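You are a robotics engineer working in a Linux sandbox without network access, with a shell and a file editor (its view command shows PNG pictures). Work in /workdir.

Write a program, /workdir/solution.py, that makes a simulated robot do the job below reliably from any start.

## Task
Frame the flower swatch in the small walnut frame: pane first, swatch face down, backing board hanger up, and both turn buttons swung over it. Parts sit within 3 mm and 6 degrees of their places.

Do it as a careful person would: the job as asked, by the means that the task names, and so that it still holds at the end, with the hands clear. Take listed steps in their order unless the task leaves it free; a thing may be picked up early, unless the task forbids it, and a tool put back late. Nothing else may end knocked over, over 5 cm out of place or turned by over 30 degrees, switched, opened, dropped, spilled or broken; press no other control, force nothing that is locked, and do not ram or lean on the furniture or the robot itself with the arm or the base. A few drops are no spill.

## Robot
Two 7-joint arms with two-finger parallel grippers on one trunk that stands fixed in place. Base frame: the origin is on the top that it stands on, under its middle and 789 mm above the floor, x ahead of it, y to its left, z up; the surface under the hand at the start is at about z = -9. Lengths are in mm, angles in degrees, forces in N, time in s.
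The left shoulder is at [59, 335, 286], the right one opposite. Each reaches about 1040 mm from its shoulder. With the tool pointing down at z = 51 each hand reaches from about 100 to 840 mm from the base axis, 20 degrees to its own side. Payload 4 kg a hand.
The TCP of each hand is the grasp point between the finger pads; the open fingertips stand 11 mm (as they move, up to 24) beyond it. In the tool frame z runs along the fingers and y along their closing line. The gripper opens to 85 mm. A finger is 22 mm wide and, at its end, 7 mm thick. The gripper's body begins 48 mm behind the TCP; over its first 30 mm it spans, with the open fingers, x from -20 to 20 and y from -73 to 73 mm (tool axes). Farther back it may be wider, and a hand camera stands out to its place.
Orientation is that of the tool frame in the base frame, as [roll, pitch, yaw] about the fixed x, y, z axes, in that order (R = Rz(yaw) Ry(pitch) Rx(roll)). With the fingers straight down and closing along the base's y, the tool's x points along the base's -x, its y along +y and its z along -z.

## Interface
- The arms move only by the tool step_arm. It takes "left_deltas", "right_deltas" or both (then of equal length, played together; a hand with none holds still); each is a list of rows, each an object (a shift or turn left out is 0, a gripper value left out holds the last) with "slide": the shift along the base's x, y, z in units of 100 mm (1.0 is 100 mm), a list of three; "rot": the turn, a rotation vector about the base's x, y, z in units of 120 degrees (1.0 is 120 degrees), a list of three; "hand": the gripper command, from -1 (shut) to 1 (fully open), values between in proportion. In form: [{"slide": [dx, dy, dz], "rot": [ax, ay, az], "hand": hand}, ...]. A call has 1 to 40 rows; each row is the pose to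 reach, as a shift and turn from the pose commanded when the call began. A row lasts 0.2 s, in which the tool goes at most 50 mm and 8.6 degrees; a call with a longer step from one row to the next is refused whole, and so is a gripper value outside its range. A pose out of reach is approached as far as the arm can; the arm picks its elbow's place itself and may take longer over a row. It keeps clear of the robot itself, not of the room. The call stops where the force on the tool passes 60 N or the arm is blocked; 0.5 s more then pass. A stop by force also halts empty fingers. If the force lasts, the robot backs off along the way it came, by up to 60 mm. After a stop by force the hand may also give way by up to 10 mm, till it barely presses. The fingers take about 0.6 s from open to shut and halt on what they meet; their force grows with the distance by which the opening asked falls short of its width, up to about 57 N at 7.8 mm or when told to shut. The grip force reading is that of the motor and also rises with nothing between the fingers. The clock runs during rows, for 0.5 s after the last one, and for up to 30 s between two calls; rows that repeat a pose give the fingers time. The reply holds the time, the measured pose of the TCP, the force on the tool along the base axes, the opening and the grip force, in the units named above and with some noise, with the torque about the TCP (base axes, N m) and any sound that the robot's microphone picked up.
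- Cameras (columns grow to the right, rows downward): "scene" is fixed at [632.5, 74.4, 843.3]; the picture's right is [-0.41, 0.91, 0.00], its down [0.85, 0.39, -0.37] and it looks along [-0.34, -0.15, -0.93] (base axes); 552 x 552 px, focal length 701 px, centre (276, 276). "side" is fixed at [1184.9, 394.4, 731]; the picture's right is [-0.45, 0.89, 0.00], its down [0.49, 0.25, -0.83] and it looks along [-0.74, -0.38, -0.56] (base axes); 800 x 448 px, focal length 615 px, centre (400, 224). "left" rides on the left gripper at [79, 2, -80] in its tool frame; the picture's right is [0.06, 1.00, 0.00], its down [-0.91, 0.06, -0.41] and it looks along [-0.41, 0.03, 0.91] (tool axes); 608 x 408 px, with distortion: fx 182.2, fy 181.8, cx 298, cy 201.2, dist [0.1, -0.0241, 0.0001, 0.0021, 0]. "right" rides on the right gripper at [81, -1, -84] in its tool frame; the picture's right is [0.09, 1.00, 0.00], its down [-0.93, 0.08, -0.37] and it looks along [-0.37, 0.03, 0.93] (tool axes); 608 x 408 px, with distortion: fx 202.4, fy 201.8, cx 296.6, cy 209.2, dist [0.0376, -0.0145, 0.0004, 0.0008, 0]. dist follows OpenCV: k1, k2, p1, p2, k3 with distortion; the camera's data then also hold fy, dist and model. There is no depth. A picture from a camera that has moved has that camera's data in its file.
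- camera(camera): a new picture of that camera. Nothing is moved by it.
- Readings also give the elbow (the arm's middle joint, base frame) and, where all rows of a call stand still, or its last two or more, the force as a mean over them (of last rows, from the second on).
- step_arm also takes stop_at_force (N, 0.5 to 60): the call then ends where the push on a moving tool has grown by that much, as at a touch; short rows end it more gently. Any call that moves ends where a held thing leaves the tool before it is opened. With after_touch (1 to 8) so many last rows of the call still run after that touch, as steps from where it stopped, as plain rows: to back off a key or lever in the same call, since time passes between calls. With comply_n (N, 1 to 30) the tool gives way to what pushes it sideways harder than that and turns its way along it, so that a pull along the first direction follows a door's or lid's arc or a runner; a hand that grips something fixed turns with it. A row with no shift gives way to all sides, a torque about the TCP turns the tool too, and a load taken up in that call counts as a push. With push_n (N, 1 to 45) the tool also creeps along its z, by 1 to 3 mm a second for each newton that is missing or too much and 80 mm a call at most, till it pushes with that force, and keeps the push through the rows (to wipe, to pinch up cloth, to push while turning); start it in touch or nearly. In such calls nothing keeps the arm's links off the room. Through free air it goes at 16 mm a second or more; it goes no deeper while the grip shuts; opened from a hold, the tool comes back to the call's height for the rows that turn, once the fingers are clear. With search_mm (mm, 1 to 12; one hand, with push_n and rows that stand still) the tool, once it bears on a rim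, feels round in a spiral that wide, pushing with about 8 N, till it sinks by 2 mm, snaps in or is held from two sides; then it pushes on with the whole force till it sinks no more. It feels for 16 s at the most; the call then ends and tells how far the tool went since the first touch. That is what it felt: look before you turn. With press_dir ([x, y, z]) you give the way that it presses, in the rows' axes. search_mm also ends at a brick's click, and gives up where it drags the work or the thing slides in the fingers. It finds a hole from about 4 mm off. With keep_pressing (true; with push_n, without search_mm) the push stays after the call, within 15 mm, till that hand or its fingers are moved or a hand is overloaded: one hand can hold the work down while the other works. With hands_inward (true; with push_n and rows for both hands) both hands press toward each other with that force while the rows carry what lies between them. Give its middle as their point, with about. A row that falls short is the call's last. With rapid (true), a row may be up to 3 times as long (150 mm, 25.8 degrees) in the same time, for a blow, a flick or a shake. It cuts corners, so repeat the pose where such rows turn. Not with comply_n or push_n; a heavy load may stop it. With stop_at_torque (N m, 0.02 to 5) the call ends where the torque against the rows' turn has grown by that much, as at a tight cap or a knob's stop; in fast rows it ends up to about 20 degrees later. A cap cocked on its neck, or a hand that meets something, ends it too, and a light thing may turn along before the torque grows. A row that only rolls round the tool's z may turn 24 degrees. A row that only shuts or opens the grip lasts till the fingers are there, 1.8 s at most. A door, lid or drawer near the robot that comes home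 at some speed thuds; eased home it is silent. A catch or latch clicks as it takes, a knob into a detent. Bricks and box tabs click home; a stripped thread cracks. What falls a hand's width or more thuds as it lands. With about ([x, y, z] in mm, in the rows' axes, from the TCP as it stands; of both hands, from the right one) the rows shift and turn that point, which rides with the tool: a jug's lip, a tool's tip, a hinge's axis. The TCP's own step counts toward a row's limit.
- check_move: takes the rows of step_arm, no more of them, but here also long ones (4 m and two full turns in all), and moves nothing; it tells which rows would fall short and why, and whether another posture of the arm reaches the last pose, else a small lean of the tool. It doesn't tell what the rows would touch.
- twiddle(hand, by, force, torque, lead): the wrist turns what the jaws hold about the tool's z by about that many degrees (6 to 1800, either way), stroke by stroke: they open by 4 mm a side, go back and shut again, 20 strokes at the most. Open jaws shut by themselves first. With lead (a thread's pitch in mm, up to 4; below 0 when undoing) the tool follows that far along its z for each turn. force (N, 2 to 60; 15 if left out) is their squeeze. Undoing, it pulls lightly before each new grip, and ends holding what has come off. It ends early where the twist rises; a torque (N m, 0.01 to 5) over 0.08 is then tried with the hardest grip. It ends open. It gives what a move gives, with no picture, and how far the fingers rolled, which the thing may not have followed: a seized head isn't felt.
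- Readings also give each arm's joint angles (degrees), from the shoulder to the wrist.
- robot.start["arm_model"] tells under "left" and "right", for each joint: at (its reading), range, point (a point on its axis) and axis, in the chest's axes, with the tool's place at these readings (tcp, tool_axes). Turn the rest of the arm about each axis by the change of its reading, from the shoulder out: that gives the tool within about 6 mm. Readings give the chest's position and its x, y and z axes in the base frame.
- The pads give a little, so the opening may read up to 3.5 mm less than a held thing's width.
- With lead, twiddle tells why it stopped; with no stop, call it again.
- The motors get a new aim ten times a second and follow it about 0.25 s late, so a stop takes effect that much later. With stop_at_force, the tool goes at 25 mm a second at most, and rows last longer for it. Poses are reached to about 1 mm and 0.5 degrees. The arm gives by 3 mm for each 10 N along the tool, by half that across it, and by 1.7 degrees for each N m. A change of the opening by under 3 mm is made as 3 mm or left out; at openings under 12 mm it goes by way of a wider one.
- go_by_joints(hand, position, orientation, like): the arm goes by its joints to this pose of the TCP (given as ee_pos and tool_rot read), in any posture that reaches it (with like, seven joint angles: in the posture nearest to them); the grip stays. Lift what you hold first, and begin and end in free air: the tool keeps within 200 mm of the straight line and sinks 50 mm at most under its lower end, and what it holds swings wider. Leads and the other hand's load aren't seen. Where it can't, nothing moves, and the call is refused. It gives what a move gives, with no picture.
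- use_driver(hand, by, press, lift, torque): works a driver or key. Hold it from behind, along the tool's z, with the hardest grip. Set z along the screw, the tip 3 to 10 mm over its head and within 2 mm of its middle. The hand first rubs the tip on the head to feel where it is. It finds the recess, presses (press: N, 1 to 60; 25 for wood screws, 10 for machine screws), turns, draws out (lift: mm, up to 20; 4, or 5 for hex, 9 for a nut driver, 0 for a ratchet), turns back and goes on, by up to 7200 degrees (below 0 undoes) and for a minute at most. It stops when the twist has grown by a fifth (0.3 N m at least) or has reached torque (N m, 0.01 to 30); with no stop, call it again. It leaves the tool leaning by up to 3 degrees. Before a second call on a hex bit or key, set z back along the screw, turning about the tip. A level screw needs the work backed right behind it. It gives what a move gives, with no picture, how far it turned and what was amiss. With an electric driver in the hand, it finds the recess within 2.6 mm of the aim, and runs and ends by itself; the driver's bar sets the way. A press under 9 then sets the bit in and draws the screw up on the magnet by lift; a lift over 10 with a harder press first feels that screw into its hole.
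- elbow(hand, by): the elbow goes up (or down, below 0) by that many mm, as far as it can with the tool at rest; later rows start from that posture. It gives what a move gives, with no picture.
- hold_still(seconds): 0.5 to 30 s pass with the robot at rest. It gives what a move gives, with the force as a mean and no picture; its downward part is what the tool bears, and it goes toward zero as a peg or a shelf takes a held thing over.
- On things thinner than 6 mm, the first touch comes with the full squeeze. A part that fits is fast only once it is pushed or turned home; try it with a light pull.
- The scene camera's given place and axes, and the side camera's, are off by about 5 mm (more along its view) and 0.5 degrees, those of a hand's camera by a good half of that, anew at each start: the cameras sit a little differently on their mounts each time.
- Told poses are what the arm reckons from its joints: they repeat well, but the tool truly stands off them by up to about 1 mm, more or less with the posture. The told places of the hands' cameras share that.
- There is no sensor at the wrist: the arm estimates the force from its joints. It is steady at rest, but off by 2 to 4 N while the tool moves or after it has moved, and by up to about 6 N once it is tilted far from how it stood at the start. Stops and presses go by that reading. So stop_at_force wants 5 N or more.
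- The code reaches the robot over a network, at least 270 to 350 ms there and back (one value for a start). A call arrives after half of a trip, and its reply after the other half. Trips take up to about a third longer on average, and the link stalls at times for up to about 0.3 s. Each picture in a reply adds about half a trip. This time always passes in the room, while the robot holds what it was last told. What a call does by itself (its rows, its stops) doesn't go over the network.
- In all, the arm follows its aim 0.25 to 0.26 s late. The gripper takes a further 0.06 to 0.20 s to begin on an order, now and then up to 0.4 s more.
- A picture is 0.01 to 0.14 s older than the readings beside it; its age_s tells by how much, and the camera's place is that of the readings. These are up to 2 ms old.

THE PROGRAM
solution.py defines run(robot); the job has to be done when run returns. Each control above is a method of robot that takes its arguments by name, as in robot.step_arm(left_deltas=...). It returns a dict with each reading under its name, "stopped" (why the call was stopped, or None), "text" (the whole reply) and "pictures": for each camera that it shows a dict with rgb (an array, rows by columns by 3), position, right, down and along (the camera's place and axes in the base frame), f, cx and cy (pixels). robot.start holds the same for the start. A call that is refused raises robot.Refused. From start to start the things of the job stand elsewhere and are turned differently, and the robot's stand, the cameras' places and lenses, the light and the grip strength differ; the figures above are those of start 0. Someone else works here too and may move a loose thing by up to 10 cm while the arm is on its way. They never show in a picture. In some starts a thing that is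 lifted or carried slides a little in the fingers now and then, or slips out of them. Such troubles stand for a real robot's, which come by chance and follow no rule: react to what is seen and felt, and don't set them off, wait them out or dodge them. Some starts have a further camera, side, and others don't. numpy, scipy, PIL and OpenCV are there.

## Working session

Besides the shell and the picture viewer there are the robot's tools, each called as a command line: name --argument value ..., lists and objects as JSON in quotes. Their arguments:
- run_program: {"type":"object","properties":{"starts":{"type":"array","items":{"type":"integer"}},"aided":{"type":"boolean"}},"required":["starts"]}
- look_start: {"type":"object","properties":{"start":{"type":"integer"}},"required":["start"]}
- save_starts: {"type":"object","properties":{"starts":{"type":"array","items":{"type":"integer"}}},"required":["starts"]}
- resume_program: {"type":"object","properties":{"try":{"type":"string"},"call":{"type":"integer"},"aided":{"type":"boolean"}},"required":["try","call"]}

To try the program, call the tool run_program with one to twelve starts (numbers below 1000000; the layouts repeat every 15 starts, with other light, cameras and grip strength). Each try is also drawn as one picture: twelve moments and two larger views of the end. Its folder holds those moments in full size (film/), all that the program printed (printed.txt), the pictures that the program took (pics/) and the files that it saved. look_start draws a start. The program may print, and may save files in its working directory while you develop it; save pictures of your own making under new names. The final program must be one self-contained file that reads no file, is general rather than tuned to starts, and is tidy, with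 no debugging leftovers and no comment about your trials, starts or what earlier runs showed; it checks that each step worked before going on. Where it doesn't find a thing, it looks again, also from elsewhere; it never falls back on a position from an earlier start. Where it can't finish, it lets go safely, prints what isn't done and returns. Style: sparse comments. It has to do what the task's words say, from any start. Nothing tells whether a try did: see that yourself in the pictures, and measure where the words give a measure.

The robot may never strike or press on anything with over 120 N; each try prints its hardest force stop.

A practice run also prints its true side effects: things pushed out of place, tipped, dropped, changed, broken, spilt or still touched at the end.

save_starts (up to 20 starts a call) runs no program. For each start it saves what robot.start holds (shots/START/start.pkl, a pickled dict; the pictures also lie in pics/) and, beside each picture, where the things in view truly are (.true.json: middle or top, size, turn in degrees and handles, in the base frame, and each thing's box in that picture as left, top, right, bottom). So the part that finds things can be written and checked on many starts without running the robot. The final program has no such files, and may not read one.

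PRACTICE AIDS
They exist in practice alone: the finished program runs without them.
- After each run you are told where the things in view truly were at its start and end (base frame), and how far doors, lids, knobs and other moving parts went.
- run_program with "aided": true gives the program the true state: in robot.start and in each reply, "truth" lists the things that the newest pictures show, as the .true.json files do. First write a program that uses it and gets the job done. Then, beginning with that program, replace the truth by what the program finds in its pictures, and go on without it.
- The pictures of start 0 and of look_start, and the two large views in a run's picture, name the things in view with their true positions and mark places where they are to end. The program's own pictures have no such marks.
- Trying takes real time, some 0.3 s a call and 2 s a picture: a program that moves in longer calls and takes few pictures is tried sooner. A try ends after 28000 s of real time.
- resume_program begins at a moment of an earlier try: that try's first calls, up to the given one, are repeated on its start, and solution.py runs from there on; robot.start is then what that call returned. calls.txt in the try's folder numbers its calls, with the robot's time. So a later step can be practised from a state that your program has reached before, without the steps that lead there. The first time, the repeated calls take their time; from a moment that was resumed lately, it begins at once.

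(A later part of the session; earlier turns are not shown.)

```bash
cd /workdir/dev && cat c_vision.py
```

```text
# ---------------------------------------------------------------- pictures

# Brightness, then red against green and yellow against blue, which count for more.
OPPONENT = np.array([[0.3, 1, 0.5], [0.4, -1, 0.5], [0.3, 0, -1]], np.float32) * np.float32([1, 1.5, 1.5])
TONES = np.array([[1, 0.5, 1 / 3], [-1, 0.5, 1 / 3], [0, -1, 1 / 3]], np.float32)


def box(pose, low, high):
    return inv(pose), np.minimum(low, high), np.maximum(low, high)


def hand_boxes(tool, opening):
    tip, half = tip_reach(opening), opening / 2
    boxes = [box(tool, [-38, -45, -140], [38, 45, -62]), box(tool, [-22, -40, -70], [22, 40, -52])]
    for side in (-1, 1):
        boxes += [box(tool, [-12, side * (half - 0.5), tip - 39], [12, side * (half + 9), tip + 1]),
                  box(tool, [-9, side * half, tip - 39], [9, side * (half + 15), tip - 2]),
                  box(tool, [-20, side * max(half - 14, 0), -100], [20, side * (half + 32), tip - 36])]
    return boxes


def tones(colours):
    """Redness, yellowness and lightness on a log scale, where a colour cast is a mere offset."""
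    return np.log(np.maximum(colours @ inv(OPPONENT), 0) + 12) @ TONES


class View:
    """A picture, its camera's place and the boxes that hide parts of it."""

    def __init__(self, picture, blockers=()):
        self.image = picture["rgb"].astype(np.float32) @ OPPONENT
        sample = tones(self.image[::4, ::4].reshape(-1, 3))
        self.cast = np.median(sample[sample[:, 2] >= min(4.3, np.median(sample[:, 2]))], 0)
        self.pose = shift(picture["position"])
        self.pose[:3, :3] = np.column_stack([picture["right"], picture["down"], picture["along"]])
        self.focal = np.array([picture["f"], picture.get("fy", picture["f"])])
        self.centre = np.array([picture["cx"], picture["cy"]]) - 0.5
        self.dist = picture.get("dist", np.zeros(5))
        self.blockers = list(blockers)

    def project(self, points):
        local = apply(inv(self.pose), points)
        x, y = np.moveaxis(local[..., :2] / np.maximum(local[..., 2:], 1), -1, 0)
        k1, k2, p1, p2, k3 = self.dist
        r = np.minimum(x * x + y * y, 4)
        gain = 1 + r * (k1 + r * (k2 + r * k3)) + 2 * (p1 * y + p2 * x).clip(-0.1, 0.1)
        return np.stack([x * gain + p2 * r, y * gain + p1 * r], -1) * self.focal + self.centre

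    def at(self, pixels):
        grid = pixels.astype(np.float32).reshape(len(pixels), -1, 2)
        colours = cv2.remap(self.image, grid, None, cv2.INTER_LINEAR, borderMode=cv2.BORDER_REPLICATE)
        return colours.reshape(*pixels.shape[:-1], 3)

    def colours(self, points):
        return self.at(self.project(points))

    def tones(self, points):
        return tones(self.colours(points)) - self.cast

    def sees(self, points, blockers=()):
        pixels = self.project(points)
        seen = np.all((pixels > 3) & (pixels < np.array(self.image.shape[1::-1]) - 4), -1)
        for to_box, low, high in self.blockers + list(blockers):
            eye = apply(to_box, pos(self.pose))
            ray = apply(to_box, points) - eye + 1e-9
            a, b = (low - eye) / ray, (high - eye) / ray
            enter, leave = np.minimum(a, b).max(-1), np.maximum(a, b).min(-1)
            seen &= (enter > leave) | (leave < 0) | (enter > 1 - 0.6 / norm(ray))
        return seen


# ---------------------------------------------------------------- shapes

# Sizes at scale 1; the true scale is measured.
SHEET = np.array([86.5, 54.4])
FRAME, POCKET = np.array([127, 94.8]), np.array([89.2, 57])
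FRAME_HEIGHT, RIM, PIVOT = 13.7, 18.9, 54
REST, RIB_HEIGHT, RIB_OFFSET = np.array([230, 80, 16]), 11, 22
SIDES = np.array([X, Y, -X, -Y])
THICKNESS = {"pane": 2, "swatch": 2.7, "board": 3.5}
HANGER = np.array([26, 12, 10.6])
BUTTON = np.array([[-4, -4, 0], [21, 4, 12]])


def outline(size, z, drop=0, centre=(0, 0), hole=False, sides=range(4), piece=12):
    """Short stretches of a rectangle's edges: start, end, way off the face, and the wall below."""
    stretches = []
    for side in sides:
        out = apply(turn(Z * 90 * side), X)
        half = size[1 - side % 2] / 2 - 1.5
        stops = np.linspace(-half, half, max(1, round(2 * half / piece)) + 1)
        points = [*centre, z] + out * size[side % 2] / 2 + np.cross(Z, out) * stops[:, None]
        stretches += [[a, b, -out if hole else out, -Z * drop] for a, b in zip(points, points[1:])]
    return stretches


def patch(size, z, count=(9, 6), centre=(0, 0)):
    x, y = np.meshgrid(*[np.linspace(-s / 2, s / 2, n) for s, n in zip(size, count)])
    return np.column_stack([x.ravel() + centre[0], y.ravel() + centre[1], np.full(x.size, float(z))])


def block(size, bottom, top, centre=(0, 0)):
    half = np.array(size[:2]) / 2
    return [*(centre - half), bottom], [*(centre + half), top]


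class Shape:
    def __init__(self, edges, face, blocks=()):
        self.edges, self.face, self.blocks = np.array(edges, float), np.array(face), np.array(blocks)
        self.points = np.vstack([self.edges[:, 0], self.face])


def finger_shape(opening, origin):
    """The outline of both pads, in the tool's axes about origin."""
    tip, half, edges, face = tip_reach(opening), opening / 2, [], []
    for side in (-1, 1):
        stretches = [[(9.3, half + 3, tip), (9.3, half + 7, tip), X],
                     [(9.3, half + 8.1, tip - 1.5), (9.3, half + 8.1, tip - 5.5), Y]]
        stretches += [[(x, half, tip), (x + 7, half, tip), -Y] for x in (-7, 0)]
        stretches += [[(-10, half, tip - z), (-10, half, tip - z - 9), -X] for z in (6, 15, 24)]
        edges += [np.array([a, b, out, (0, 0, 0)]) * [1, side, 1] for a, b, out in stretches]
        face += [[x, side * half, tip - z] for x in (-4, 4) for z in (12, 25)]
    edges = np.array(edges)
    edges[:, :2] -= origin
    return Shape(edges, face - origin)


def ring(size, z):
    return np.array(outline(size, z))[:, 0]


SHAPES = {
    "frame": Shape(outline(FRAME, 0) + outline(POCKET, 0, hole=True), ring(FRAME - RIM, 0),
                   [block(FRAME * (1 - out ** 2) + RIM * out ** 2, -FRAME_HEIGHT, 0, out * (FRAME - RIM) / 2)
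                    for out in SIDES[:, :2]]),
    "pane": Shape(outline(SHEET, 2, 2), patch(SHEET - 16, 2, (6, 4)), [block(SHEET, 0, 2)]),
    "swatch": Shape(outline(SHEET, 2.7, 2.7), patch(SHEET - 16, 2.7, (6, 4)), [block(SHEET, 0, 2.7)]),
    "board": Shape(outline(SHEET, 3.5, 2), ring(SHEET - 18, 3.5),
                   [block(SHEET, 0, 3.5), block(HANGER, 3.5, 3.5 + HANGER[2])]),
    "rest": Shape(outline(REST, -RIB_HEIGHT, 2, sides=(1, 3)), patch(REST[:2] - 14, -5, (12, 4)),
                  [block(REST, -REST[2], -RIB_HEIGHT)]
                  + [block((REST[0] + 60, 5.5), -RIB_HEIGHT, 0, (0, y)) for y in (-RIB_OFFSET, RIB_OFFSET)]),
}
# Mean and spread of the tones that a thing shows against the room.
LOOKS = {
    "frame": [((0.2, 0.24, -0.35), (0.1, 0.12, 0.4))],
    "pane": [((-0.16, -0.06, 0.25), (0.08, 0.1, 0.35))],
    "swatch": [((0.25, 0.03, 0.28), (0.11, 0.09, 0.3)), ((0.03, 0.14, 0.45), (0.06, 0.1, 0.2))],
    "board": [((0.16, 0.32, 0), (0.07, 0.1, 0.35))],
    "rest": [((0.2, 0.38, -0.16), (0.09, 0.13, 0.4))],
}


def likeness(looks, seen):
    return np.max([np.exp(-np.sum(((seen - np.float32(mean)) / np.float32(spread)) ** 2, -1) / 6)
                   for mean, spread in looks], 0)


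def boxes_of(shape, pose, scale):
    return [box(pose, low * scale, high * scale) for low, high in shape.blocks]


# ---------------------------------------------------------------- fitting shapes to edges

Fit = collections.namedtuple("Fit", "pose scale support shown")


def nudged(pose, change):
    return shift(change[:3]) @ turn_about(pos(pose), change[3:6]) @ pose


def find_edges(view, shape, pose, scale, reach, blockers):
    """For each visible stretch: how it moves with the pose, and the likely edges across it."""
    a, b = (apply(pose, shape.edges[:, k] * scale) for k in (0, 1))
    out, wall = (shape.edges[:, k] @ pose[:3, :3].T for k in (2, 3))
    wall = wall * scale * (np.sum((pos(view.pose) - a) * out, 1) > 0)[:, None]
    a, b = a + wall, b + wall
    blockers = list(blockers) + boxes_of(shape, pose, scale)
    middle, face = (a + b) / 2, apply(pose, shape.face * scale)
    seen = view.sees(np.array([a, b, middle]), blockers).all(0)
    face_seen = view.sees(face, blockers)
    own = np.median(view.colours(face[face_seen] if face_seen.any() else face), 0)

    start, end, centre = view.project(a), view.project(b), view.project(middle)
    across = unit((end - start) @ [[0, 1], [-1, 0]])
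    across *= np.sign(np.sum((view.project(middle + out) - centre) * across, 1))[:, None]
    steps = np.arange(-reach - 3, reach + 3.1, 0.5)
    pixels = (centre[:, None, None] + across[:, None, None] * steps[:, None, None]
              + (end - start)[:, None, None] * np.linspace(-0.5, 0.5, 11)[:, None])
    colours = view.at(pixels).mean(2)
    slope = 2 * norm(ndimage.gaussian_filter1d(colours, 1.2, axis=1, order=1))
    unlike = norm((colours - own) * [0.5, 1, 1]) + 4
    inner, outer = np.roll(unlike, 5, 1), np.roll(unlike, -5, 1)
    merit = np.tanh((slope / 6) ** 2) * (0.3 + 0.7 * np.clip(0.3 + 1.5 * (outer - inner) / (outer + inner), 0, 1))
    before, after = np.roll(slope, 1, 1), np.roll(slope, -1, 1)
    merit *= (slope > before) & (slope >= after) & (np.abs(steps) <= reach)
    merit *= np.sqrt(slope / (ndimage.maximum_filter1d(slope, 13, axis=1) + 1e-6))
    place = steps + 0.25 * ((after - before) / np.maximum(2 * slope - before - after, 1e-6)).clip(-1, 1)
    best = np.argsort(-merit, 1)[:, :4]

    pull = np.column_stack([np.sum((view.project(middle + axis) - centre) * across, 1) for axis in (X, Y, Z)])
    lever = middle - pos(pose)
    moves = np.column_stack([pull, np.radians(np.cross(lever, pull)), np.sum(lever * pull, 1) / 100])
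    return moves[seen], np.take_along_axis(place, best, 1)[seen], np.take_along_axis(merit, best, 1)[seen]


def fit(shape, pose, scale, views, spread, blockers=()):
    """Refines a pose; spread tells how far x, y, z, the three turns and the size (%) may be off."""
    spread = np.maximum(spread, 1e-3)
    dice, total = np.random.default_rng(0), np.zeros(7)
    zoom = max(view.focal[0] / norm(pos(view.pose) - apply(pose, shape.face[0])) for view in views)
    for reach, guesses in ((np.ceil(3 + 2.5 * spread[0] * zoom), 160), (4, 24), (3, 1)):
        found = [find_edges(view, shape, pose, scale, reach, blockers) for view in views]
        moves, places, merits = (np.concatenate(column) for column in zip(*found))
        if len(moves) < 5:
            return Fit(pose, scale, 0, 0)
        changes = dice.normal(size=(guesses, 7)) * spread * np.linspace(0, 1.2 if guesses > 100 else 0.3, guesses)[:, None]
        for slack in (reach / 2, reach / 3.5, 1.2, 0.9, 0.7, 0.7):
            misses = places - (changes @ moves.T)[..., None]
            weights = merits * np.exp(-0.5 * (misses / slack) ** 2)
            aims, weights = places[np.arange(len(places)), weights.argmax(2)], weights.max(2)
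            weighted = moves.T * weights[:, None] * 4 / slack ** 2
            changes = np.linalg.solve(weighted @ moves + np.diag(spread ** -2.0),
                                      weighted @ aims[..., None] - (total / spread ** 2)[:, None])[..., 0]
        best = np.argmax(weights.sum(1) - 0.12 * np.sum(((total + changes) / spread) ** 2, 1))
        total += changes[best]
        pose, scale = nudged(pose, changes[best]), scale * (1 + changes[best, 6] / 100)
    return Fit(pose, scale, weights[best].mean(), len(moves) / len(shape.edges) / len(views))


def mount_error(view, tool, opening):
    """The correction, in the tool frame, that puts a hand camera where its view of the pads says."""
    origin = apply(inv(tool), pos(view.pose))
    told = tool @ shift(origin)
    found = fit(finger_shape(opening, origin), told, 1, [view], [2.5, 2.5, 2.5, 0.3, 0.3, 0.3, 0])
    return inv(tool) @ told @ inv(found.pose) @ tool, found.support


# ---------------------------------------------------------------- searching

CELL = 2.5


def level_grid(centre, radius, cell=CELL):
    count = 2 * int(radius / cell) + 1
    return patch([(count - 1) * cell] * 2, 0, (count, count)).reshape(count, count, 3) + centre


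def spot(name, view, centre, radius, scales, count=5):
    """The likeliest poses and scales of a thing that lies about level within radius of centre."""
    shape = SHAPES[name]
    middles = shape.edges[:, :2, :2].mean(1)
    axes = np.abs(shape.edges[:, 2]).argmax(1)
    margin = int(np.abs(middles).max() * max(scales) / CELL) + 2
    grid = level_grid(centre + Z * shape.edges[0, 0, 2], radius + margin * CELL)
    layers = np.dstack([view.colours(grid), likeness(LOOKS[name], view.tones(grid)) * view.sees(grid)])
    size, half, found = len(grid), len(grid) // 2, []

    def gathered(maps, points):
        corners = np.round(points[:, :2] / CELL).astype(int) + margin
        return sum(m[y:y + size - 2 * margin, x:x + size - 2 * margin] for m, (x, y) in zip(maps, corners)) / len(points)

    for yaw in range(0, 180, 4):
        turned = cv2.warpAffine(layers, cv2.getRotationMatrix2D((half, half), yaw, 1), (size, size))
        colours, like = turned[..., :3].copy(), cv2.blur(turned[..., 3], (3, 3))
        slopes = [cv2.blur(cv2.Sobel(colours, -1, x, y, scale=1 / 4), (1 + 4 * y, 1 + 4 * x)) ** 2 @ np.ones(3, np.float32)
                  for x, y in ((1, 0), (0, 1))]
        clutter = cv2.blur(slopes[0] + slopes[1], (7, 7)) + 200
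        edges = [cv2.GaussianBlur(cv2.dilate(slope / (slope + clutter), None), (3, 3), 0) for slope in slopes]
        for scale in scales:
            score = (gathered([edges[axis] for axis in axes], middles * scale) ** 2
                     * (0.1 + gathered(itertools.repeat(like), shape.face * scale)))
            rows, columns = np.nonzero((score == cv2.dilate(score, np.ones((15, 15)))) & (score > 0.02))
            found += [(score[r, c], yaw, scale, c + margin - half, r + margin - half) for r, c in zip(rows, columns)]
    picks = []
    for _, yaw, scale, x, y in sorted(found, reverse=True)[:600]:
        pose = flat_pose(centre, yaw) @ shift([x * CELL, y * CELL, 0])
        if all(norm(pos(pose) - pos(other)) > 14 or abs(wrap(yaw - yaw_of(other), 180)) > 18 for other, _ in picks):
            picks.append((pose, scale))
        if len(picks) == count:
            break
    return picks


def resemblance(name, found, views, blockers=(), looks=None):
    """How much the visible part of a fitted face has the colour of the thing."""
    face = apply(found.pose, SHAPES[name].face * found.scale)
    seen = np.concatenate([view.tones(face)[view.sees(face, blockers)] for view in views])
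    return likeness(looks or LOOKS[name], seen).mean() if len(seen) else 0


def rating(name, found, views, blockers=()):
    """Near 1 for a fit that surely shows the thing."""
    colour = resemblance(name, found, views, blockers)
    if name in THICKNESS:
        rival = max(resemblance(name, found, views, blockers, LOOKS[other]) for other in THICKNESS)
        return found.support ** 4 * (colour + 0.1) * (colour >= rival) * min(1, found.shown / 0.75) ** 3
    return (found.support / 0.8) ** 3 * colour * min(1, found.shown / 0.3) ** 3


def button_pose(frame, scale, end, angle):
    """Origin at the screw, x along the button; angle 0 lies along the rim, 90 over the pocket."""
    return frame @ turn(Z * 180 * end) @ shift(X * PIVOT * scale) @ turn(Z * (90 + angle))


def button_angle(frame, scale, end, views):
    angles = np.arange(-135, 225, 2)
    fin = np.array([[x, 0, z] for x in (8, 11, 14, 17) for z in (2, 5, 8, 11)]) * scale
    points = np.array([apply(button_pose(frame, scale, end, angle), fin) for angle in angles])
    seen = np.array([view.sees(points) for view in views])
    brass = np.array([view.tones(points) @ [-0.5, 1, 0] for view in views])
    brass = np.sum(brass * seen, (0, 2)) / (seen.sum((0, 2)) + 1)
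    weights = np.maximum(brass - 0.6 * brass.max() - 0.4 * np.median(brass), 1e-9)
    return np.average(angles, weights=weights * (np.abs(angles - angles[brass.argmax()]) < 30))


def raised_points(view, others, table):
    """Points well above the table on which a view and its neighbours agree."""
    def enlarged(values):
        return cv2.resize(values.astype(np.float32), None, fx=4, fy=4)

    def around(values):
        return cv2.blur(values, (9, 9))

    def detail(source, points):
        grey = np.log(source.at(enlarged(source.project(points)))[..., 0] + 20)
        grey = cv2.GaussianBlur(grey, (0, 0), 0.7) - cv2.GaussianBlur(grey, (0, 0), 2.5)
        return grey, enlarged(ndimage.binary_erosion(source.sees(points))) / np.sqrt(around(grey ** 2) + 2e-5)

    eye = pos(view.pose)
    rays = level_grid([*eye[:2], table], 400, 4 * CELL) - eye
    shares = 1 / np.arange(0.27, 2.5, 0.04)
    (own, own_gain), agreement = detail(view, eye + rays), []
    for share in shares:
        scores = [around(own * grey) * gain for grey, gain in (detail(other, eye + rays * share) for other in others)]
        agreement.append(own_gain * (np.mean if share < 0.9 else np.max)(scores, 0))
    agreement = np.array(agreement)
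    raised = agreement.max(0) > np.maximum(agreement[shares >= 0.9].max(0) + 0.08, 0.5)
    raised = ndimage.binary_opening(raised, np.ones((2, 2)))
    return eye + enlarged(rays)[raised] * shares[agreement.argmax(0)[raised], None]


def tall_points(views, table):
    """The raised points that at least two views of a sweep find, thinned out."""
    clouds = [raised_points(b, [a, c], table) for a, b, c in zip(views, views[1:], views[2:])]
    points = np.vstack([a[cKDTree(b).query(a)[0] < 6] for a, b in itertools.combinations(clouds, 2)])
    cells, counts = np.unique(np.round(points / 10), axis=0, return_counts=True)
    return cells[counts >= 3] * 10


def bare_table(view, grid):
    """Where a level grid shows nothing but the plain top."""
    seen = cv2.GaussianBlur(view.tones(grid), (0, 0), 0.8)
    edges = np.abs(seen - cv2.GaussianBlur(seen, (0, 0), 2.5)).sum(-1)
    return view.sees(grid) & (norm(seen[..., :2]) < 0.16) & (cv2.blur(edges, (3, 3)) < 0.05)
```

```bash
cd /workdir/dev && cat d_bench.py
```

```text
# ---------------------------------------------------------------- moving about and finding things

PARTS = ("pane", "swatch", "board")
# Height of each part's underside over the frame's rim once it is seated.
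SEAT = {"pane": -9.3, "swatch": -7.3, "board": -4.6}


class HandCamera:
    def __init__(self, arm):
        self.arm, self.mounts = arm, []

    def shot(self):
        picture = self.arm.robot.camera(camera=self.arm.name)["pictures"][self.arm.name]
        if self.arm.opening > FULL_OPENING - 1.5:
            mount, support = mount_error(View(picture), self.arm.pose, FULL_OPENING)
            if support > 0.75:
                self.mounts.append(mount)
        return picture, self.arm.pose, self.arm.opening

    def view(self, shot=None):
        picture, tool, opening = shot or self.shot()
        view = View(picture, hand_boxes(tool, opening))
        view.pose = tool @ np.mean(self.mounts or [np.eye(4)], 0) @ inv(tool) @ view.pose
        return view


class Bench:
    """Both arms, the cameras, and what is known of the things on the table."""

    def __init__(self, robot):
        self.robot = robot
        self.arms = [Arm(robot, "left"), Arm(robot, "right")]
        self.cameras = {arm: HandCamera(arm) for arm in self.arms}
        self.parked = set()
        self.load = np.zeros((0, 3))
        self.tall = np.zeros((0, 3))
        self.table, self.scale, self.scales = 0.0, 1.0, []
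        self.known = {}
        self.scene = self.pair = self.focus = None

    def crowding(self, poses):
        """How far the hand would come into the margin round tall things."""
        offsets = np.array([apply(T, HAND_BALLS[:, :3]) for T in poses])[:, :, None] - self.tall
        offsets[..., 2] = np.maximum(offsets[..., 2] - 10, 0)
        return np.max(HAND_BALLS[:, 3:] + 20 - norm(offsets), initial=0)

    def route(self, arm, a, b, step=35, heights=(35, 80, 130, 210)):
        """A way from a to b that keeps the fingers and their load over the things between."""
        lowest = np.vstack([self.load, patch((22, 70), 20, (2, 2))])
        direct = [a] + arm.line(a, b, step)
        paths = [[shift(Z * max(0, self.table + height - apply(T, lowest)[:, 2].min())) @ T for T in direct]
                 for height in heights]
        path = paths[np.argmin([self.crowding(path) + height / 20 for path, height in zip(paths, heights)])]
        return arm.line(a, path[0], step) + path[1:] + arm.line(path[-1], b, step)

    def go(self, arm, T, **how):
        self.parked.discard(arm)
        arm.follow(self.route(arm, arm.aim, T, **how))

    def park(self, arm, wide=False):
        """Takes an arm out of the other's way, or wide, out of the fixed cameras' sight of the table."""
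        spots = [tool_pose(arm.shoulder + apply(turn(Z * angle * arm.outward), X * 370), (angle - 60) * arm.outward)
                 for angle in (0, 20, 40, 60, 85)]
        edge = max((pos(thing.pose)[1] * arm.outward for thing in self.known.values()), default=np.inf)
        target = next((T for T in spots if pos(T)[1] * arm.outward > edge + (330 if wide else 240)), spots[-1])
        if (wide or arm not in self.parked) and gap(arm.aim, target)[0] > 20:
            self.go(arm, target, step=45)
        self.parked.add(arm)

    def choose(self, options, purpose):
        """Takes options of (cost, tool poses, plan); gives an arm and the best plan that it can reach."""
        ranked = []
        for arm, (cost, poses, plan) in itertools.product(self.arms, options):
            strain = max(arm.strain(T) for T in poses)
            if strain < 50:
                turning = sum(gap(a, b)[1] for a, b in zip([arm.aim] + poses, poses))
                cost += strain + self.crowding(poses) / 2 + turning / 200 + (arm in self.parked)
                ranked.append((cost, len(ranked), arm, poses, plan))
        tried = collections.Counter()
        for _, _, arm, poses, plan in sorted(ranked):
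            tried[arm] += 1
            if tried[arm] > 25:
                continue
            self.park(self.arms[arm is self.arms[0]])
            legs = [self.route(arm, a, b) for a, b in zip([arm.aim] + poses, poses)]
            stride = max(4, sum(map(len, legs)) // (40 - len(legs)) + 1)
            if arm.can_follow([T for leg in legs for T in leg[::-stride][::-1]]):
                return arm, plan
        raise Trouble(f"neither hand can {purpose}")

    def pictures(self, options):
        """Views from each pose of the best option of (cost, tool poses)."""
        arm, poses = self.choose([(cost, poses, poses) for cost, poses in options], "get a view")
        shots = []
        for T in poses:
            self.go(arm, T)
            if arm.opening < FULL_OPENING - 3:
                arm.grip(FULL_OPENING)
            shots.append(self.cameras[arm].shot())
        return [self.cameras[arm].view(shot) for shot in shots]

    def look_at(self, pose):
        """Takes a close pair of views, slantwise to the thing's edges."""
        swings = [(0, np.zeros(3))] + [(1.5, side * 20) for side in SIDES]
        self.pair = self.pictures([
            (cost + (distance - 170) / 20,
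             [tool_pose(pos(pose), yaw_of(pose) + heading, swing) @ shift([distance / 4 - 80, y, 82 - distance])
              for y in (-45, 45)])
            for heading in (45, 135, 225, 315) for cost, swing in swings for distance in (170, 260)])
        self.focus = pos(pose)

    def sweep(self, centre, count, across=90):
        """Views from a zigzag high over centre, best in the direction across."""
        above = [*centre[:2], self.table + 290]
        return self.pictures([
            (2 - stride / 18 + abs(wrap(turned, 180)) / 10,
             [tool_pose(above, across + turned) @ shift([stride * (k - (count - 1) / 2) - 90, 25 * (-1) ** k, 0])
              @ turn(Y * 12) for k in range(count)])
            for turned in range(0, 360, 20) for stride in (36, 24)])

    def map_tall_things(self):
        places = np.array([pos(thing.pose) for thing in self.known.values()])
        axes = np.linalg.svd((places - places.mean(0)) * [1, 1, 0])[2]
        centre = ((places @ axes.T).max(0) + (places @ axes.T).min(0)) @ axes / 2
        self.tall = tall_points(self.sweep(centre, 8, bearing(axes[0]) + 90), self.table)

    def solids(self, names):
        return [b for name in names if name in self.known for b in boxes_of(SHAPES[name], *self.known[name][:2])]

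    def headroom(self, points, but):
        """How far the points can sink before one meets the table or a known thing."""
        room, solids = points[:, 2] - self.table, self.solids(set(self.known) - {but})
        solids += [box(button_pose(self.known["frame"].pose, self.scale, end, 0), *BUTTON * self.scale) for end in (0, 1)]
        for to_box, low, high in solids:
            local = apply(to_box, points)
            over = np.all((local[:, :2] > low[:2] - 1.5) & (local[:, :2] < high[:2] + 1.5), 1)
            room = np.where(over, np.minimum(room, local[:, 2] - high[2]), room)
        return room.min()

    def seat(self, name):
        return self.known["frame"].pose @ shift(Z * SEAT[name] * self.scale)

    def pocket_fits(self, name, views):
        """Fits of a part that is seated in the frame, or has one side on the rim."""
        starts = [self.seat(name)]
        for out, length in zip(SIDES, [*SHEET, *SHEET]):
            slope = np.cross(out, Z) * np.degrees(-SEAT[name] / length)
            starts.append(starts[0] @ shift(out * 4) @ turn_about(-out * length * self.scale / 2, slope))
        return [fit(SHAPES[name], start, self.scale, views, [2.5, 2.5, 0.8, 1.5, 1.5, 2, 0], self.solids(["frame"]))
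                for start in starts]

    def candidates(self, name, views, centre, radius, fits=(), blockers=None):
        """Pairs of (score, fit) for a thing near centre, best first."""
        sized = self.scales and name != "rest"
        stereo, loose = len(views) > 1, name in PARTS
        if blockers is None:
            blockers = self.solids(set(["board"] if loose else PARTS) - {name})
        tilt = loose * (10 if stereo else 3)
        spread = [4, 4, stereo * (name != "rest") * 8, tilt, tilt, 4, 0.5 if sized else 4]
        scales = [self.scale] if sized else [0.93, 0.99, 1.05]
        starts = spot(name, views[0], np.array([*centre[:2], self.table + (10 if loose else 15)]), radius, scales)
        fits = list(fits) + [fit(SHAPES[name], pose, scale, views, spread, blockers) for pose, scale in starts]
        return sorted(((rating(name, found, views, blockers), found) for found in fits), key=lambda pair: -pair[0])

    def overviews(self):
        """Views of the table, each with the middle of what it shows, from ever more places."""
        for arm in self.arms:
            self.park(arm, wide=True)
        self.scene = View(self.robot.camera(camera="scene")["pictures"]["scene"])
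        eye, along = pos(self.scene.pose), self.scene.pose[:3, 2]
        middle = eye - along * eye[2] / along[2]
        yield self.scene, middle
        if "side" in self.robot.start["pictures"]:
            yield View(self.robot.camera(camera="side")["pictures"]["side"]), middle
        for centre in (middle, middle - Y * 220, middle + Y * 220):
            yield self.sweep(centre, 1)[0], centre

    def survey(self, names):
        """Notes roughly where the named things are."""
        for view, middle in self.overviews():
            for name in names:
                self.known.pop(name, None)
                for score, found in self.candidates(name, [view], middle, 480)[:1]:
                    if score > 0.3:
                        self.known[name] = found
            if self.known:
                return
        raise Trouble("none of the things is in sight")

    def guesses(self, name):
        if name in self.known:
            yield self.known[name].pose
        for view, middle in self.overviews():
            yield from (found.pose for score, found in self.candidates(name, [view], middle, 480)[:2] if score > 0.15)

    def in_focus(self, pose):
        return self.pair is not None and norm(pos(pose) - self.focus) < 40

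    def find(self, name):
        """Measures a thing from close by, searching for it if it is not where it was."""
        for pose in self.guesses(name):
            for _ in range(2):
                if not self.in_focus(pose):
                    self.look_at(pose)
                framed = name in PARTS and self.in_focus(self.known["frame"].pose)
                fits = self.pocket_fits(name, self.pair) if framed else []
                ranked = self.candidates(name, self.pair, pos(pose), 130, fits)
                if not ranked or ranked[0][0] < 0.25:
                    break
                found = self.known[name] = ranked[0][1]
                pose = found.pose
                if self.in_focus(pose):
                    if name == "frame":
                        self.scales.append(found.scale)
                        self.scale = np.median(self.scales)
                        self.table = pos(pose)[2] - FRAME_HEIGHT * self.scale
                    return pose
        raise Trouble(f"the {name} was not found")
```

```bash
cd /workdir/dev && cat e_job.py
```

```text
# ---------------------------------------------------------------- the job

# pose is the tool's in the part's frame; a grip on_floor is found by touching what the part lies on.
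Grip = collections.namedtuple("Grip", "cost pose width play squeeze on_floor")
Scoop = collections.namedtuple("Scoop", "edge ahead slope depth side offset stand")
TRIES = 12
PINCH_DEPTH = 20


def sine(angle):
    return np.sin(np.radians(angle))


def cosine(angle):
    return np.cos(np.radians(angle))


def tips_at(point, heading, lean, opening):
    """The tool leaning about its closing line, its tips over point and their lowest corner level with it."""
    return (flat_pose(point + Z * 11 * abs(sine(lean)), heading) @ DOWN @ turn(Y * lean)
            @ shift(-Z * tip_reach(opening)))


def scoop_pose(scoop, tip, opening):
    """The tool sloping down toward a sheet, with the end of its lower pad at tip."""
    along = scoop.ahead * cosine(scoop.slope) - Z * sine(scoop.slope)
    up = scoop.ahead * sine(scoop.slope) + Z * cosine(scoop.slope)
    T = shift(tip + up * opening / 2 - along * tip_reach(opening))
    T[:3, :3] = np.column_stack([np.cross(up * scoop.side, along), up * scoop.side, along])
    return T


class Job(Bench):
    def __init__(self, robot):
        super().__init__(robot)
        self.working = self.hold = None
        self.board_moved = False
        self.sheet_squeeze = 0.3

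    @property
    def width(self):
        return SHEET[1] * self.scale

    # Taking and setting down

    def approach(self, arm, name, T, opening):
        """Hovers at T and makes sure that the thing is still where it was measured."""
        self.working, self.pair, before = arm, None, self.known[name]
        arm.grip(opening)
        self.go(arm, T)
        views = [self.cameras[arm].view()]
        found = fit(SHAPES[name], before.pose, self.scale, views, [2, 2, 0.6, 0.3, 0.3, 1.5, 0])
        if (found.support < 0.6 * before.support or gap(found.pose, before.pose)[0] > 4.5
                or resemblance(name, found, views) < 0.15):
            raise Trouble(f"the {name} is no longer where it was")

    def lower(self, arm, T):
        if arm.touch(T, force=12):
            raise Trouble("the fingers met something on the way down")

    def hanger_grips(self):
        grips = []
        for k, lean in itertools.product(range(4), (0, -15, 15, -30, 30)):
            width = HANGER[1 - k % 2] * self.scale
            grips.append(Grip(abs(lean) / 8 + k % 2 * 2, tips_at(Z * 5.5, 90 * k, lean, width), width, 18, 8, False))
        return grips

    def edge_grips(self, name):
        """Grips across a flat part's width, as deep as the things under and beside it allow."""
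        part, width, grips = self.known[name].pose, self.width, []
        squeeze = self.sheet_squeeze if name == "swatch" else 6
        tips = np.vstack([patch((22, 11), tip_reach(width), (7, 3), (0, side * (width / 2 + 7.2))) for side in (-1, 1)])
        for lean in (0, -12, 12, -25, 25):
            choices = []
            for offset in range(-20, 21, 2):
                pose = tips_at(X * offset, 0, lean, width)
                room = self.headroom(apply(part @ pose, tips), name)
                depth = min(room - 1.5, 6.5)
                if depth > 1:
                    cost = abs(lean) / 10 + abs(offset) / 6 + (6.5 - depth) * 0.8
                    choices.append(Grip(cost, shift(-Z * depth) @ pose, width, 9, squeeze, False))
                elif room > -2.5 and abs(lean) > 20:
                    cost = 9 + abs(offset - 10 * np.sign(lean)) / 4
                    choices.append(Grip(cost, pose, width, 7, min(squeeze, 4), True))
            for grip in sorted(choices, key=lambda choice: choice.cost)[:1]:
                grips += [grip, grip._replace(pose=grip.pose @ HALF_TURN)]
        return grips

    def take(self, name, grips, places):
        """Lifts a part so that it can go to one of the (cost, pose) places; gives the arm, grip and place."""
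        part = self.known[name].pose
        arm, (grip, place) = self.choose(
            [(grip.cost + cost, [part @ grip.pose, place @ way @ grip.pose], (grip, place @ way))
             for grip in grips for cost, place in places for way in (np.eye(4), HALF_TURN)], f"take the {name}")
        T, up = part @ grip.pose, part[:3, 2]
        self.approach(arm, name, shift(up * 25) @ T, grip.width + grip.play)
        arm.move(shift(up * (6 if grip.on_floor else 12)) @ T, 10)
        if grip.on_floor:
            arm.touch(shift(-up * 7) @ T)
            T = shift(up * (0.3 + (tip_reach(grip.width) - tip_reach(arm.opening)) * -grip.pose[2, 2])) @ arm.aim
            arm.settle(T, 0.25)
        else:
            self.lower(arm, T)
        shut = grip.width - grip.squeeze
        arm.grip(max(grip.width + 2, shut + 3.2))
        arm.grip(shut, shut)
        if not grip.width - 2.5 < arm.opening < grip.width + 1.8:
            raise Trouble(f"the fingers did not close on the {name}")
        self.hold = T, arm.opening
        self.load = apply(inv(grip.pose), patch(SHEET * self.scale, 0, (2, 2)))
        arm.move(shift(Z * 12) @ T, 6)
        return arm, grip, place

    def release(self, arm, opening):
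        arm.grip(opening)
        self.hold, self.load = None, self.load[:0]
        arm.move(shift(Z * 30) @ arm.aim, 15)
        self.working = None

    def set_down(self, name, grips, places):
        arm, grip, place = self.take(name, grips, places)
        self.go(arm, shift(Z * 22) @ place @ grip.pose, step=25)
        held = inv(self.in_hand(arm, name, grip.pose, self.cameras[arm].view())) @ arm.pose
        arm.touch(shift(Z * (1 if name == "swatch" else -3)) @ place @ held)
        self.release(arm, grip.width + grip.play)
        self.known[name] = self.known[name]._replace(pose=place)

    def in_hand(self, arm, name, held, view):
        found = fit(SHAPES[name], arm.pose @ inv(held), self.scale, [view], [2.5, 2.5, 2.5, 3, 3, 2, 0])
        if found.support < 0.65:
            raise Trouble(f"the {name} does not sit in the hand as it was taken")
        return found.pose

    def frame_in(self, view, blockers):
        """Measures the frame past the thing in the hand, wherever it has got to."""
        before = self.known["frame"].pose
        found = fit(SHAPES["frame"], before, self.scale, [view], [2, 2, 0.6, 0, 0, 1.5, 0], blockers)
        ranked = [(2 * rating("frame", found, [view], blockers), found)]
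        ranked += [pair for pair in self.candidates("frame", [view], pos(before), 140, blockers=blockers)
                   if gap(pair[1].pose, before)[0] > 4]
        score, found = max(ranked, key=lambda pair: pair[0])
        if score < 0.25:
            raise Trouble("the frame is no longer in sight")
        return found._replace(pose=found.pose @ HALF_TURN) if gap(found.pose, before)[1] > 90 else found

    def drop_in(self, name, grips):
        """Brings a part level over the pocket, lines it up by sight, and lets it in."""
        arm, grip, place = self.take(name, grips, [(0, self.seat(name))])
        way, held = inv(self.seat(name)) @ place, grip.pose

        def glance():
            view = self.cameras[arm].view()
            part = self.in_hand(arm, name, held, view)
            return inv(part) @ arm.pose, self.frame_in(view, [box(part, *block(SHEET * self.scale + 3, 0, 3))])

        for _ in range(5):
            # From over the rim, the camera sees none of the frame's outer walls.
            frame, eye = self.known["frame"].pose, apply(way @ held, EYE) * [1, 1, 0]
            inside = np.append(FRAME - RIM, 0) * self.scale / 2
            self.go(arm, frame @ shift(eye.clip(-inside, inside) - eye + Z * 30) @ way @ held, step=25)
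            held, self.known["frame"] = glance()
            if gap(frame, self.known["frame"].pose)[0] > 4:
                continue
            frame = self.known["frame"].pose
            for _ in range(3):
                fingers = apply(held, patch((22, grip.width), tip_reach(grip.width), (2, 2)))[:, 2].min()
                arm.settle(shift(Z * max(2, 1.3 - fingers)) @ frame @ way @ held)
                before, (held, found) = held, glance()
                if gap(held, before)[0] < 0.8 and gap(held, before)[1] < 2:
                    break
            if gap(frame, found.pose)[0] < 4:
                break
        else:
            raise Trouble(f"the {name} could not be lined up with the pocket")
        if name == "board":
            arm.touch(shift(-Z * 12) @ arm.aim)
        self.release(arm, grip.width + grip.play)
        self.known[name] = self.known[name]._replace(pose=self.seat(name))

    def nudge(self, name):
        """Pushes the side of a part that lies on the rim toward the pocket."""
        frame = self.known["frame"].pose
        part = inv(frame) @ self.known[name].pose
        part = part @ HALF_TURN if part[0, 0] < 0 else part
        pushes = []
        for k, out in enumerate(SIDES):
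            half = SHEET[k % 2] * self.scale / 2
            # A button takes up one half of each short side.
            for offset in (-28, 0, 28) if k % 2 else (-15,):
                edge = apply(part, out * half + np.cross(Z, out) * offset)
                pushes.append((edge @ out - half + min(edge[2], 0) / 2 - abs(offset) / 30, k, offset, edge @ out, half))
        _, k, offset, start, end = max(pushes)
        out = apply(turn(Z * 90 * k), X) @ frame[:3, :3].T
        start = max(start, end + 1.5) + 3
        poses = [frame @ turn(Z * 90 * k) @ tips_at([start + 11, offset, 0], heading, 0, 0) for heading in (0, 180)]
        arm, T = self.choose([(0, [T], T) for T in poses], f"nudge the {name}")
        self.working, self.pair = arm, None
        arm.grip(0)
        self.go(arm, shift(Z * 15) @ T)
        if not arm.touch(shift(-Z * 5) @ T) or gap(arm.aim, T)[0] > 4:
            raise Trouble("the frame's rim was not where it was seen")
        T = shift(Z * 0.6) @ arm.aim
        arm.settle(T)
        arm.move(shift(out * (end + 0.2 - start)) @ arm.aim, 2, free=False)
        arm.move(shift(out * 4) @ arm.aim)
        self.release(arm, 0)

    # Turning the swatch over

    def on_ribs(self, near):
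        """The place for a sheet across the middle stretch of the ribs that is nearest to a point."""
        rest = self.known["rest"].pose
        return rest @ shift(X * np.clip(apply(inv(rest), near)[0], -45, 45)) @ turn(Z * 90)

    def scoops(self):
        """Ways to slide one finger under a long edge of the swatch."""
        sheet, options = self.known["swatch"].pose, []
        for sign in (-1, 1):
            ahead = unit(sheet[:3, 1] * [sign, sign, 0])
            edges = [apply(sheet, [x, -sign * self.width / 2, 0]) for x in np.arange(-21, 22, 1.5)]
            under = patch((22, 26), 0, (3, 8)) @ turn(Z * bearing(ahead))[:3, :3].T
            rooms = [self.headroom(edge + under, "swatch") for edge in edges]
            best = np.argmax(np.minimum(rooms, 10) - np.abs(np.linspace(-1, 1, len(rooms))))
            if rooms[best] < 8 or abs(sheet[2, 0]) > 0.25:
                continue
            for slope, side in itertools.product(SLOPES, (-1, 1)):
                depth = min(7.5, rooms[best] + 0.5 - 7 * cosine(slope))
                scoop = Scoop(edges[best], ahead, slope, depth, side, 0, None)
                T = scoop_pose(scoop, scoop.edge, 14)
                offset, stand = (pos(sheet) - scoop.edge) @ T[:3, 0], self.on_ribs(scoop.edge)
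                stand = (stand if stand[:3, 0] @ T[:3, 0] > 0 else stand @ HALF_TURN) @ tips_at(-X * offset, 0, 0, 3)
                options.append(((slope - SLOPES[0]) / 3 + abs(offset) / 8, [T, shift(Z * 35) @ stand],
                                scoop._replace(offset=offset, stand=stand)))
        return options

    def scoop_up(self, arm, scoop):
        """Pinches the swatch by its faces and stands it on the ribs to grip it deeper."""
        width, thick = self.width, THICKNESS["swatch"]
        opening = max(14, (scoop.depth + 5.5) / cosine(scoop.slope))

        def tip(forward, up):
            return scoop.edge + scoop.ahead * forward + Z * up

        change = self.approach(arm, "swatch", scoop_pose(scoop, tip(-4, 16), opening), opening)
        scoop = scoop._replace(edge=apply(change, scoop.edge))
        run = cosine(scoop.slope) / sine(scoop.slope)
        way = [scoop_pose(scoop, tip(*step), opening)
               for step in ((-3.5, -2.5), (2.5 * run + 1, -2.5), (scoop.depth * run + 2.5, -scoop.depth))]
        arm.move(way[0], 6)
        arm.follow(arm.line(way[0], way[1], 2.5) + arm.line(way[1], way[2], 2), free=False)
        # The near edge swings up about the far one while the fingers shut.
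        angles, openings = [0, 4, 10, *np.arange(18, scoop.slope, 7)], [opening, opening * 0.62]
        openings += [0] * (len(angles) - 2)
        arm.follow([scoop_pose(scoop, tip(scoop.depth * run + 2.5 + width * (1 - cosine(angle)),
                                          width * sine(angle) - scoop.depth), max(jaws, thick))
                    for angle, jaws in zip(angles, openings)], openings)
        self.pinched(arm, width - 7, scoop.offset)
        self.hold = arm.aim, arm.opening
        self.go(arm, shift(Z * (width - 5)) @ scoop.stand, step=12, heights=[20])
        arm.grip(13)
        arm.move(shift(Z * (width - PINCH_DEPTH)) @ scoop.stand, 5)
        arm.grip(0, 0)
        self.pinched(arm, width - PINCH_DEPTH, scoop.offset)

    def pinched(self, arm, free_length, offset):
        if not 1.2 < arm.opening < 5:
            raise Trouble("the swatch is not between the fingers")
        self.load = patch((SHEET[0], 0), tip_reach(3) + free_length, (2, 1), (offset, 0))

    def lay_in(self, arm, way, offset, flowers):
        """Stands the swatch against one long wall of the pocket and lets it down on its face along a finger."""
        wall, width = POCKET[1] * self.scale / 2, self.width

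        def base(across, height, tilt):
            return self.known["frame"].pose @ way @ shift([0, flowers * across, height]) @ turn(X * flowers * tilt)

        def foot_at(across, height, tilt=0, skew=0):
            return base(across, height, tilt) @ turn(Z * skew) @ tips_at([-offset, 0, width - PINCH_DEPTH], 0, 0, 3)

        def pad_at(across, height=1.5, tilt=0):
            return base(across, height, tilt) @ tips_at([-offset, flowers * 25, 0], 0, 0, 50)

        for _ in range(3):
            self.go(arm, foot_at(0, 20, skew=20), step=25)
            sheet = box(arm.pose, [offset - width, -3, 0], [offset + width, 3, self.load[0, 2] + 3])
            before, self.known["frame"] = self.known["frame"], self.frame_in(self.cameras[arm].view(), [sheet])
            if gap(before.pose, self.known["frame"].pose)[0] < 4:
                break
        self.pinched(arm, width - PINCH_DEPTH, offset)
        # Askew, the lower edge has room to spare on its way into the pocket.
        arm.move(foot_at(0, -3.5, skew=20), 6)
        arm.move(foot_at(wall - 1.5, -4.5, tilt=14), 4, free=False)
        arm.grip(14)
        self.hold = None
        self.known["swatch"] = self.known["swatch"]._replace(pose=self.seat("swatch"))
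        arm.move(arm.aim @ shift(Z * 12), 5)
        arm.grip(26, 38, 50)
        stops = [arm.aim, pad_at(-0.5 * wall, 3, 5), pad_at(-wall - 3), pad_at(1.3 - wall), pad_at(-wall - 3)]
        arm.follow([T for a, b in zip(stops, stops[1:]) for T in arm.line(a, b, 3) + [b]])
        self.release(arm, 50)

    def fetch_swatch(self):
        face, back = (resemblance("swatch", self.known["swatch"], self.pair, looks=[look]) for look in LOOKS["swatch"])
        if face > back and "rest" not in self.known:
            self.find("rest")
        options = [(cost, poses + [self.seat("swatch") @ way @ tips_at(Z * 25, 10, 0, 3)], (scoop, way))
                   for cost, poses, scoop in (self.scoops() if "rest" in self.known else [])
                   for way in (np.eye(4), HALF_TURN)]
        if options:
            arm, (scoop, way) = self.choose(options, "get under the swatch")
            self.scoop_up(arm, scoop)
            self.lay_in(arm, way, scoop.offset, scoop.side if face > back else -scoop.side)
            return
        # With no room under it, the swatch is lifted by its edges, barely touching them.
        grips = self.edge_grips("swatch")
        self.sheet_squeeze = min(self.sheet_squeeze + 0.3, 1.2)
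        if face > back:
            self.set_down("swatch", grips, [(0, self.on_ribs(pos(self.known["rest"].pose)))])
        else:
            self.drop_in("swatch", grips)

    # The steps; each acts once, or tells that it is done

    def refresh_rest(self):
        if "rest" in self.known:
            before = self.known["rest"]
            blockers = self.solids(PARTS)
            still = fit(SHAPES["rest"], shift(Z * (self.table + REST[2] - pos(before.pose)[2])) @ before.pose,
                        before.scale, self.pair, [4, 4, 0, 0, 0, 3, 4], blockers)
            if rating("rest", still, self.pair, blockers) > 0.4:
                self.known["rest"] = still
                return
        self.known.pop("rest", None)
        for score, found in self.candidates("rest", self.pair, self.focus, 200)[:1]:
            if score > 0.5:
                self.known["rest"] = found

    def free_places(self):
        """Places for the board on the bare top, within the span of what is known to stand on it."""
        board, feet = self.known["board"].pose, [arm.shoulder[:2] for arm in self.arms] + [np.zeros(2)]
        hull = ConvexHull(feet + [pos(thing.pose)[:2] for thing in self.known.values()]).equations
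        grid = level_grid([*pos(self.known["frame"].pose)[:2], self.table], 400)
        free = ndimage.binary_closing(bare_table(self.scene, grid), np.ones((2, 2)))
        free &= (cKDTree(feet).query(grid[..., :2])[0] > 80) & (cKDTree(self.tall[:, :2]).query(grid[..., :2])[0] > 40)
        for to_box, low, high in self.solids(set(self.known) - {"board"}):
            local = apply(to_box, grid)[..., :2]
            free &= np.any((local < low[:2] - 12) | (local > high[:2] + 12), -1)
        room = ndimage.distance_transform_edt(free) * CELL
        costs = np.maximum(66 - room, 0) / 2 + norm(grid - pos(board)) / 100
        costs[(grid[..., :2] @ hull[:, :2].T + hull[:, 2]).max(-1) > -10] = np.inf
        places = []
        for _ in range(4):
            best = np.unravel_index(costs.argmin(), costs.shape)
            places += [(costs[best], flat_pose(grid[best], yaw_of(board) + yaw)) for yaw in (-45, 0, 45)]
            costs[norm(grid - grid[best]) < 50] = np.inf
        return places

    def get_bearings(self):
        self.survey(["board", "swatch", "pane", "frame", "rest"])
        self.map_tall_things()
        self.find("frame")
        return True

    def board_in_the_way(self, name):
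        if name not in self.known and not self.board_moved:
            return True
        if "board" not in self.known:
            return False
        points = np.vstack([apply(thing.pose, SHAPES[other].points * thing.scale)
                            for other, thing in self.known.items() if other in ("frame", "rest", name)])
        local = apply(inv(self.known["board"].pose), points)[:, :2]
        return np.all(np.abs(local) < SHEET * self.scale / 2 + 9, 1).any()

    def insert(self, name):
        if name != "board" and self.board_in_the_way(name):
            self.find("board")
            self.set_down("board", self.hanger_grips(), self.free_places())
            self.board_moved = True
            self.survey(["board", *PARTS[PARTS.index(name):2], "frame", "rest"])
            return False
        self.find("frame")
        part = inv(self.seat(name)) @ self.find(name)
        off, skew = norm(pos(part)[:2]), abs(wrap(yaw_of(part), 180))
        if off < 3 and skew < 5 and tilt_of(part) < (2.2 if name == "board" else 3) and pos(part)[2] < 2:
            return True
        if off < 14 and skew < 20 and pos(part)[2] < 4 - SEAT[name] and name != "board":
            self.nudge(name)
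        elif name == "board":
            self.drop_in(name, self.hanger_grips())
        else:
            self.refresh_rest()
            if name == "pane":
                self.drop_in(name, self.edge_grips(name))
            else:
                self.fetch_swatch()
        return False

    def swing_button(self, end):
        angle = button_angle(self.find("frame"), self.scale, end, self.pair)
        if abs(angle - 90) < 12:
            return True

        def fin_pose(angle, heading, lean, height=4.5):
            return (button_pose(self.known["frame"].pose, self.scale, end, angle)
                    @ tips_at([14 * self.scale, 0, height], heading, lean, 3))

        arm, how = self.choose([(abs(how[1]) / 5, [fin_pose(a, *how) for a in np.linspace(angle, 90, 3)], how)
                                for how in itertools.product((0, 180), (0, -15, 15))], "swing a button")
        self.approach(arm, "frame", fin_pose(angle, *how, 26), 14)
        arm.move(fin_pose(angle, *how, 16), 8)
        self.lower(arm, fin_pose(angle, *how))
        arm.grip(0, 0)
        if not 1.2 < arm.opening < 5.5:
            raise Trouble("the fingers did not close on the button")
        # Bearing down a little keeps the frame from turning along.
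        arm.move(fin_pose(angle, *how, 3), free=False)
        arm.follow([fin_pose(a, *how, 3) for a in np.linspace(angle, 90, int(abs(90 - angle) / 6) + 2)], free=False)
        self.release(arm, 14)
        return False

    def back_off(self):
        """Takes what is still held back to where it was lifted, lets go and rises."""
        arm, self.pair = self.working, None
        if arm is None:
            return
        with contextlib.suppress(Trouble):
            if self.hold and abs(arm.opening - self.hold[1]) < 1.2:
                self.go(arm, shift(Z * 22) @ self.hold[0], step=25)
                arm.touch(shift(Z) @ self.hold[0])
        for _ in range(2):
            with contextlib.suppress(Trouble):
                return self.release(arm, arm.opening + 12)

    def achieve(self, step, *details):
        for _ in range(TRIES):
            try:
                if step(*details):
                    return True
            except Trouble as trouble:
                print(f"Trying again: {trouble}")
                self.back_off()
        return False

    def run(self):
        steps = [("finding the frame", self.get_bearings)]
        steps += [(f"seating the {name}", self.insert, name) for name in PARTS]
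        steps += [(f"swinging button {end + 1}", self.swing_button, end) for end in (0, 1)]
        for k, (_, *step) in enumerate(steps):
            if not self.achieve(*step):
                print("Not done: " + ", ".join(what for what, *_ in steps[k:]))
                return
        print("The swatch is framed.")


SLOPES = (35, 44, 53)


def run(robot):
    Job(robot).run()
```

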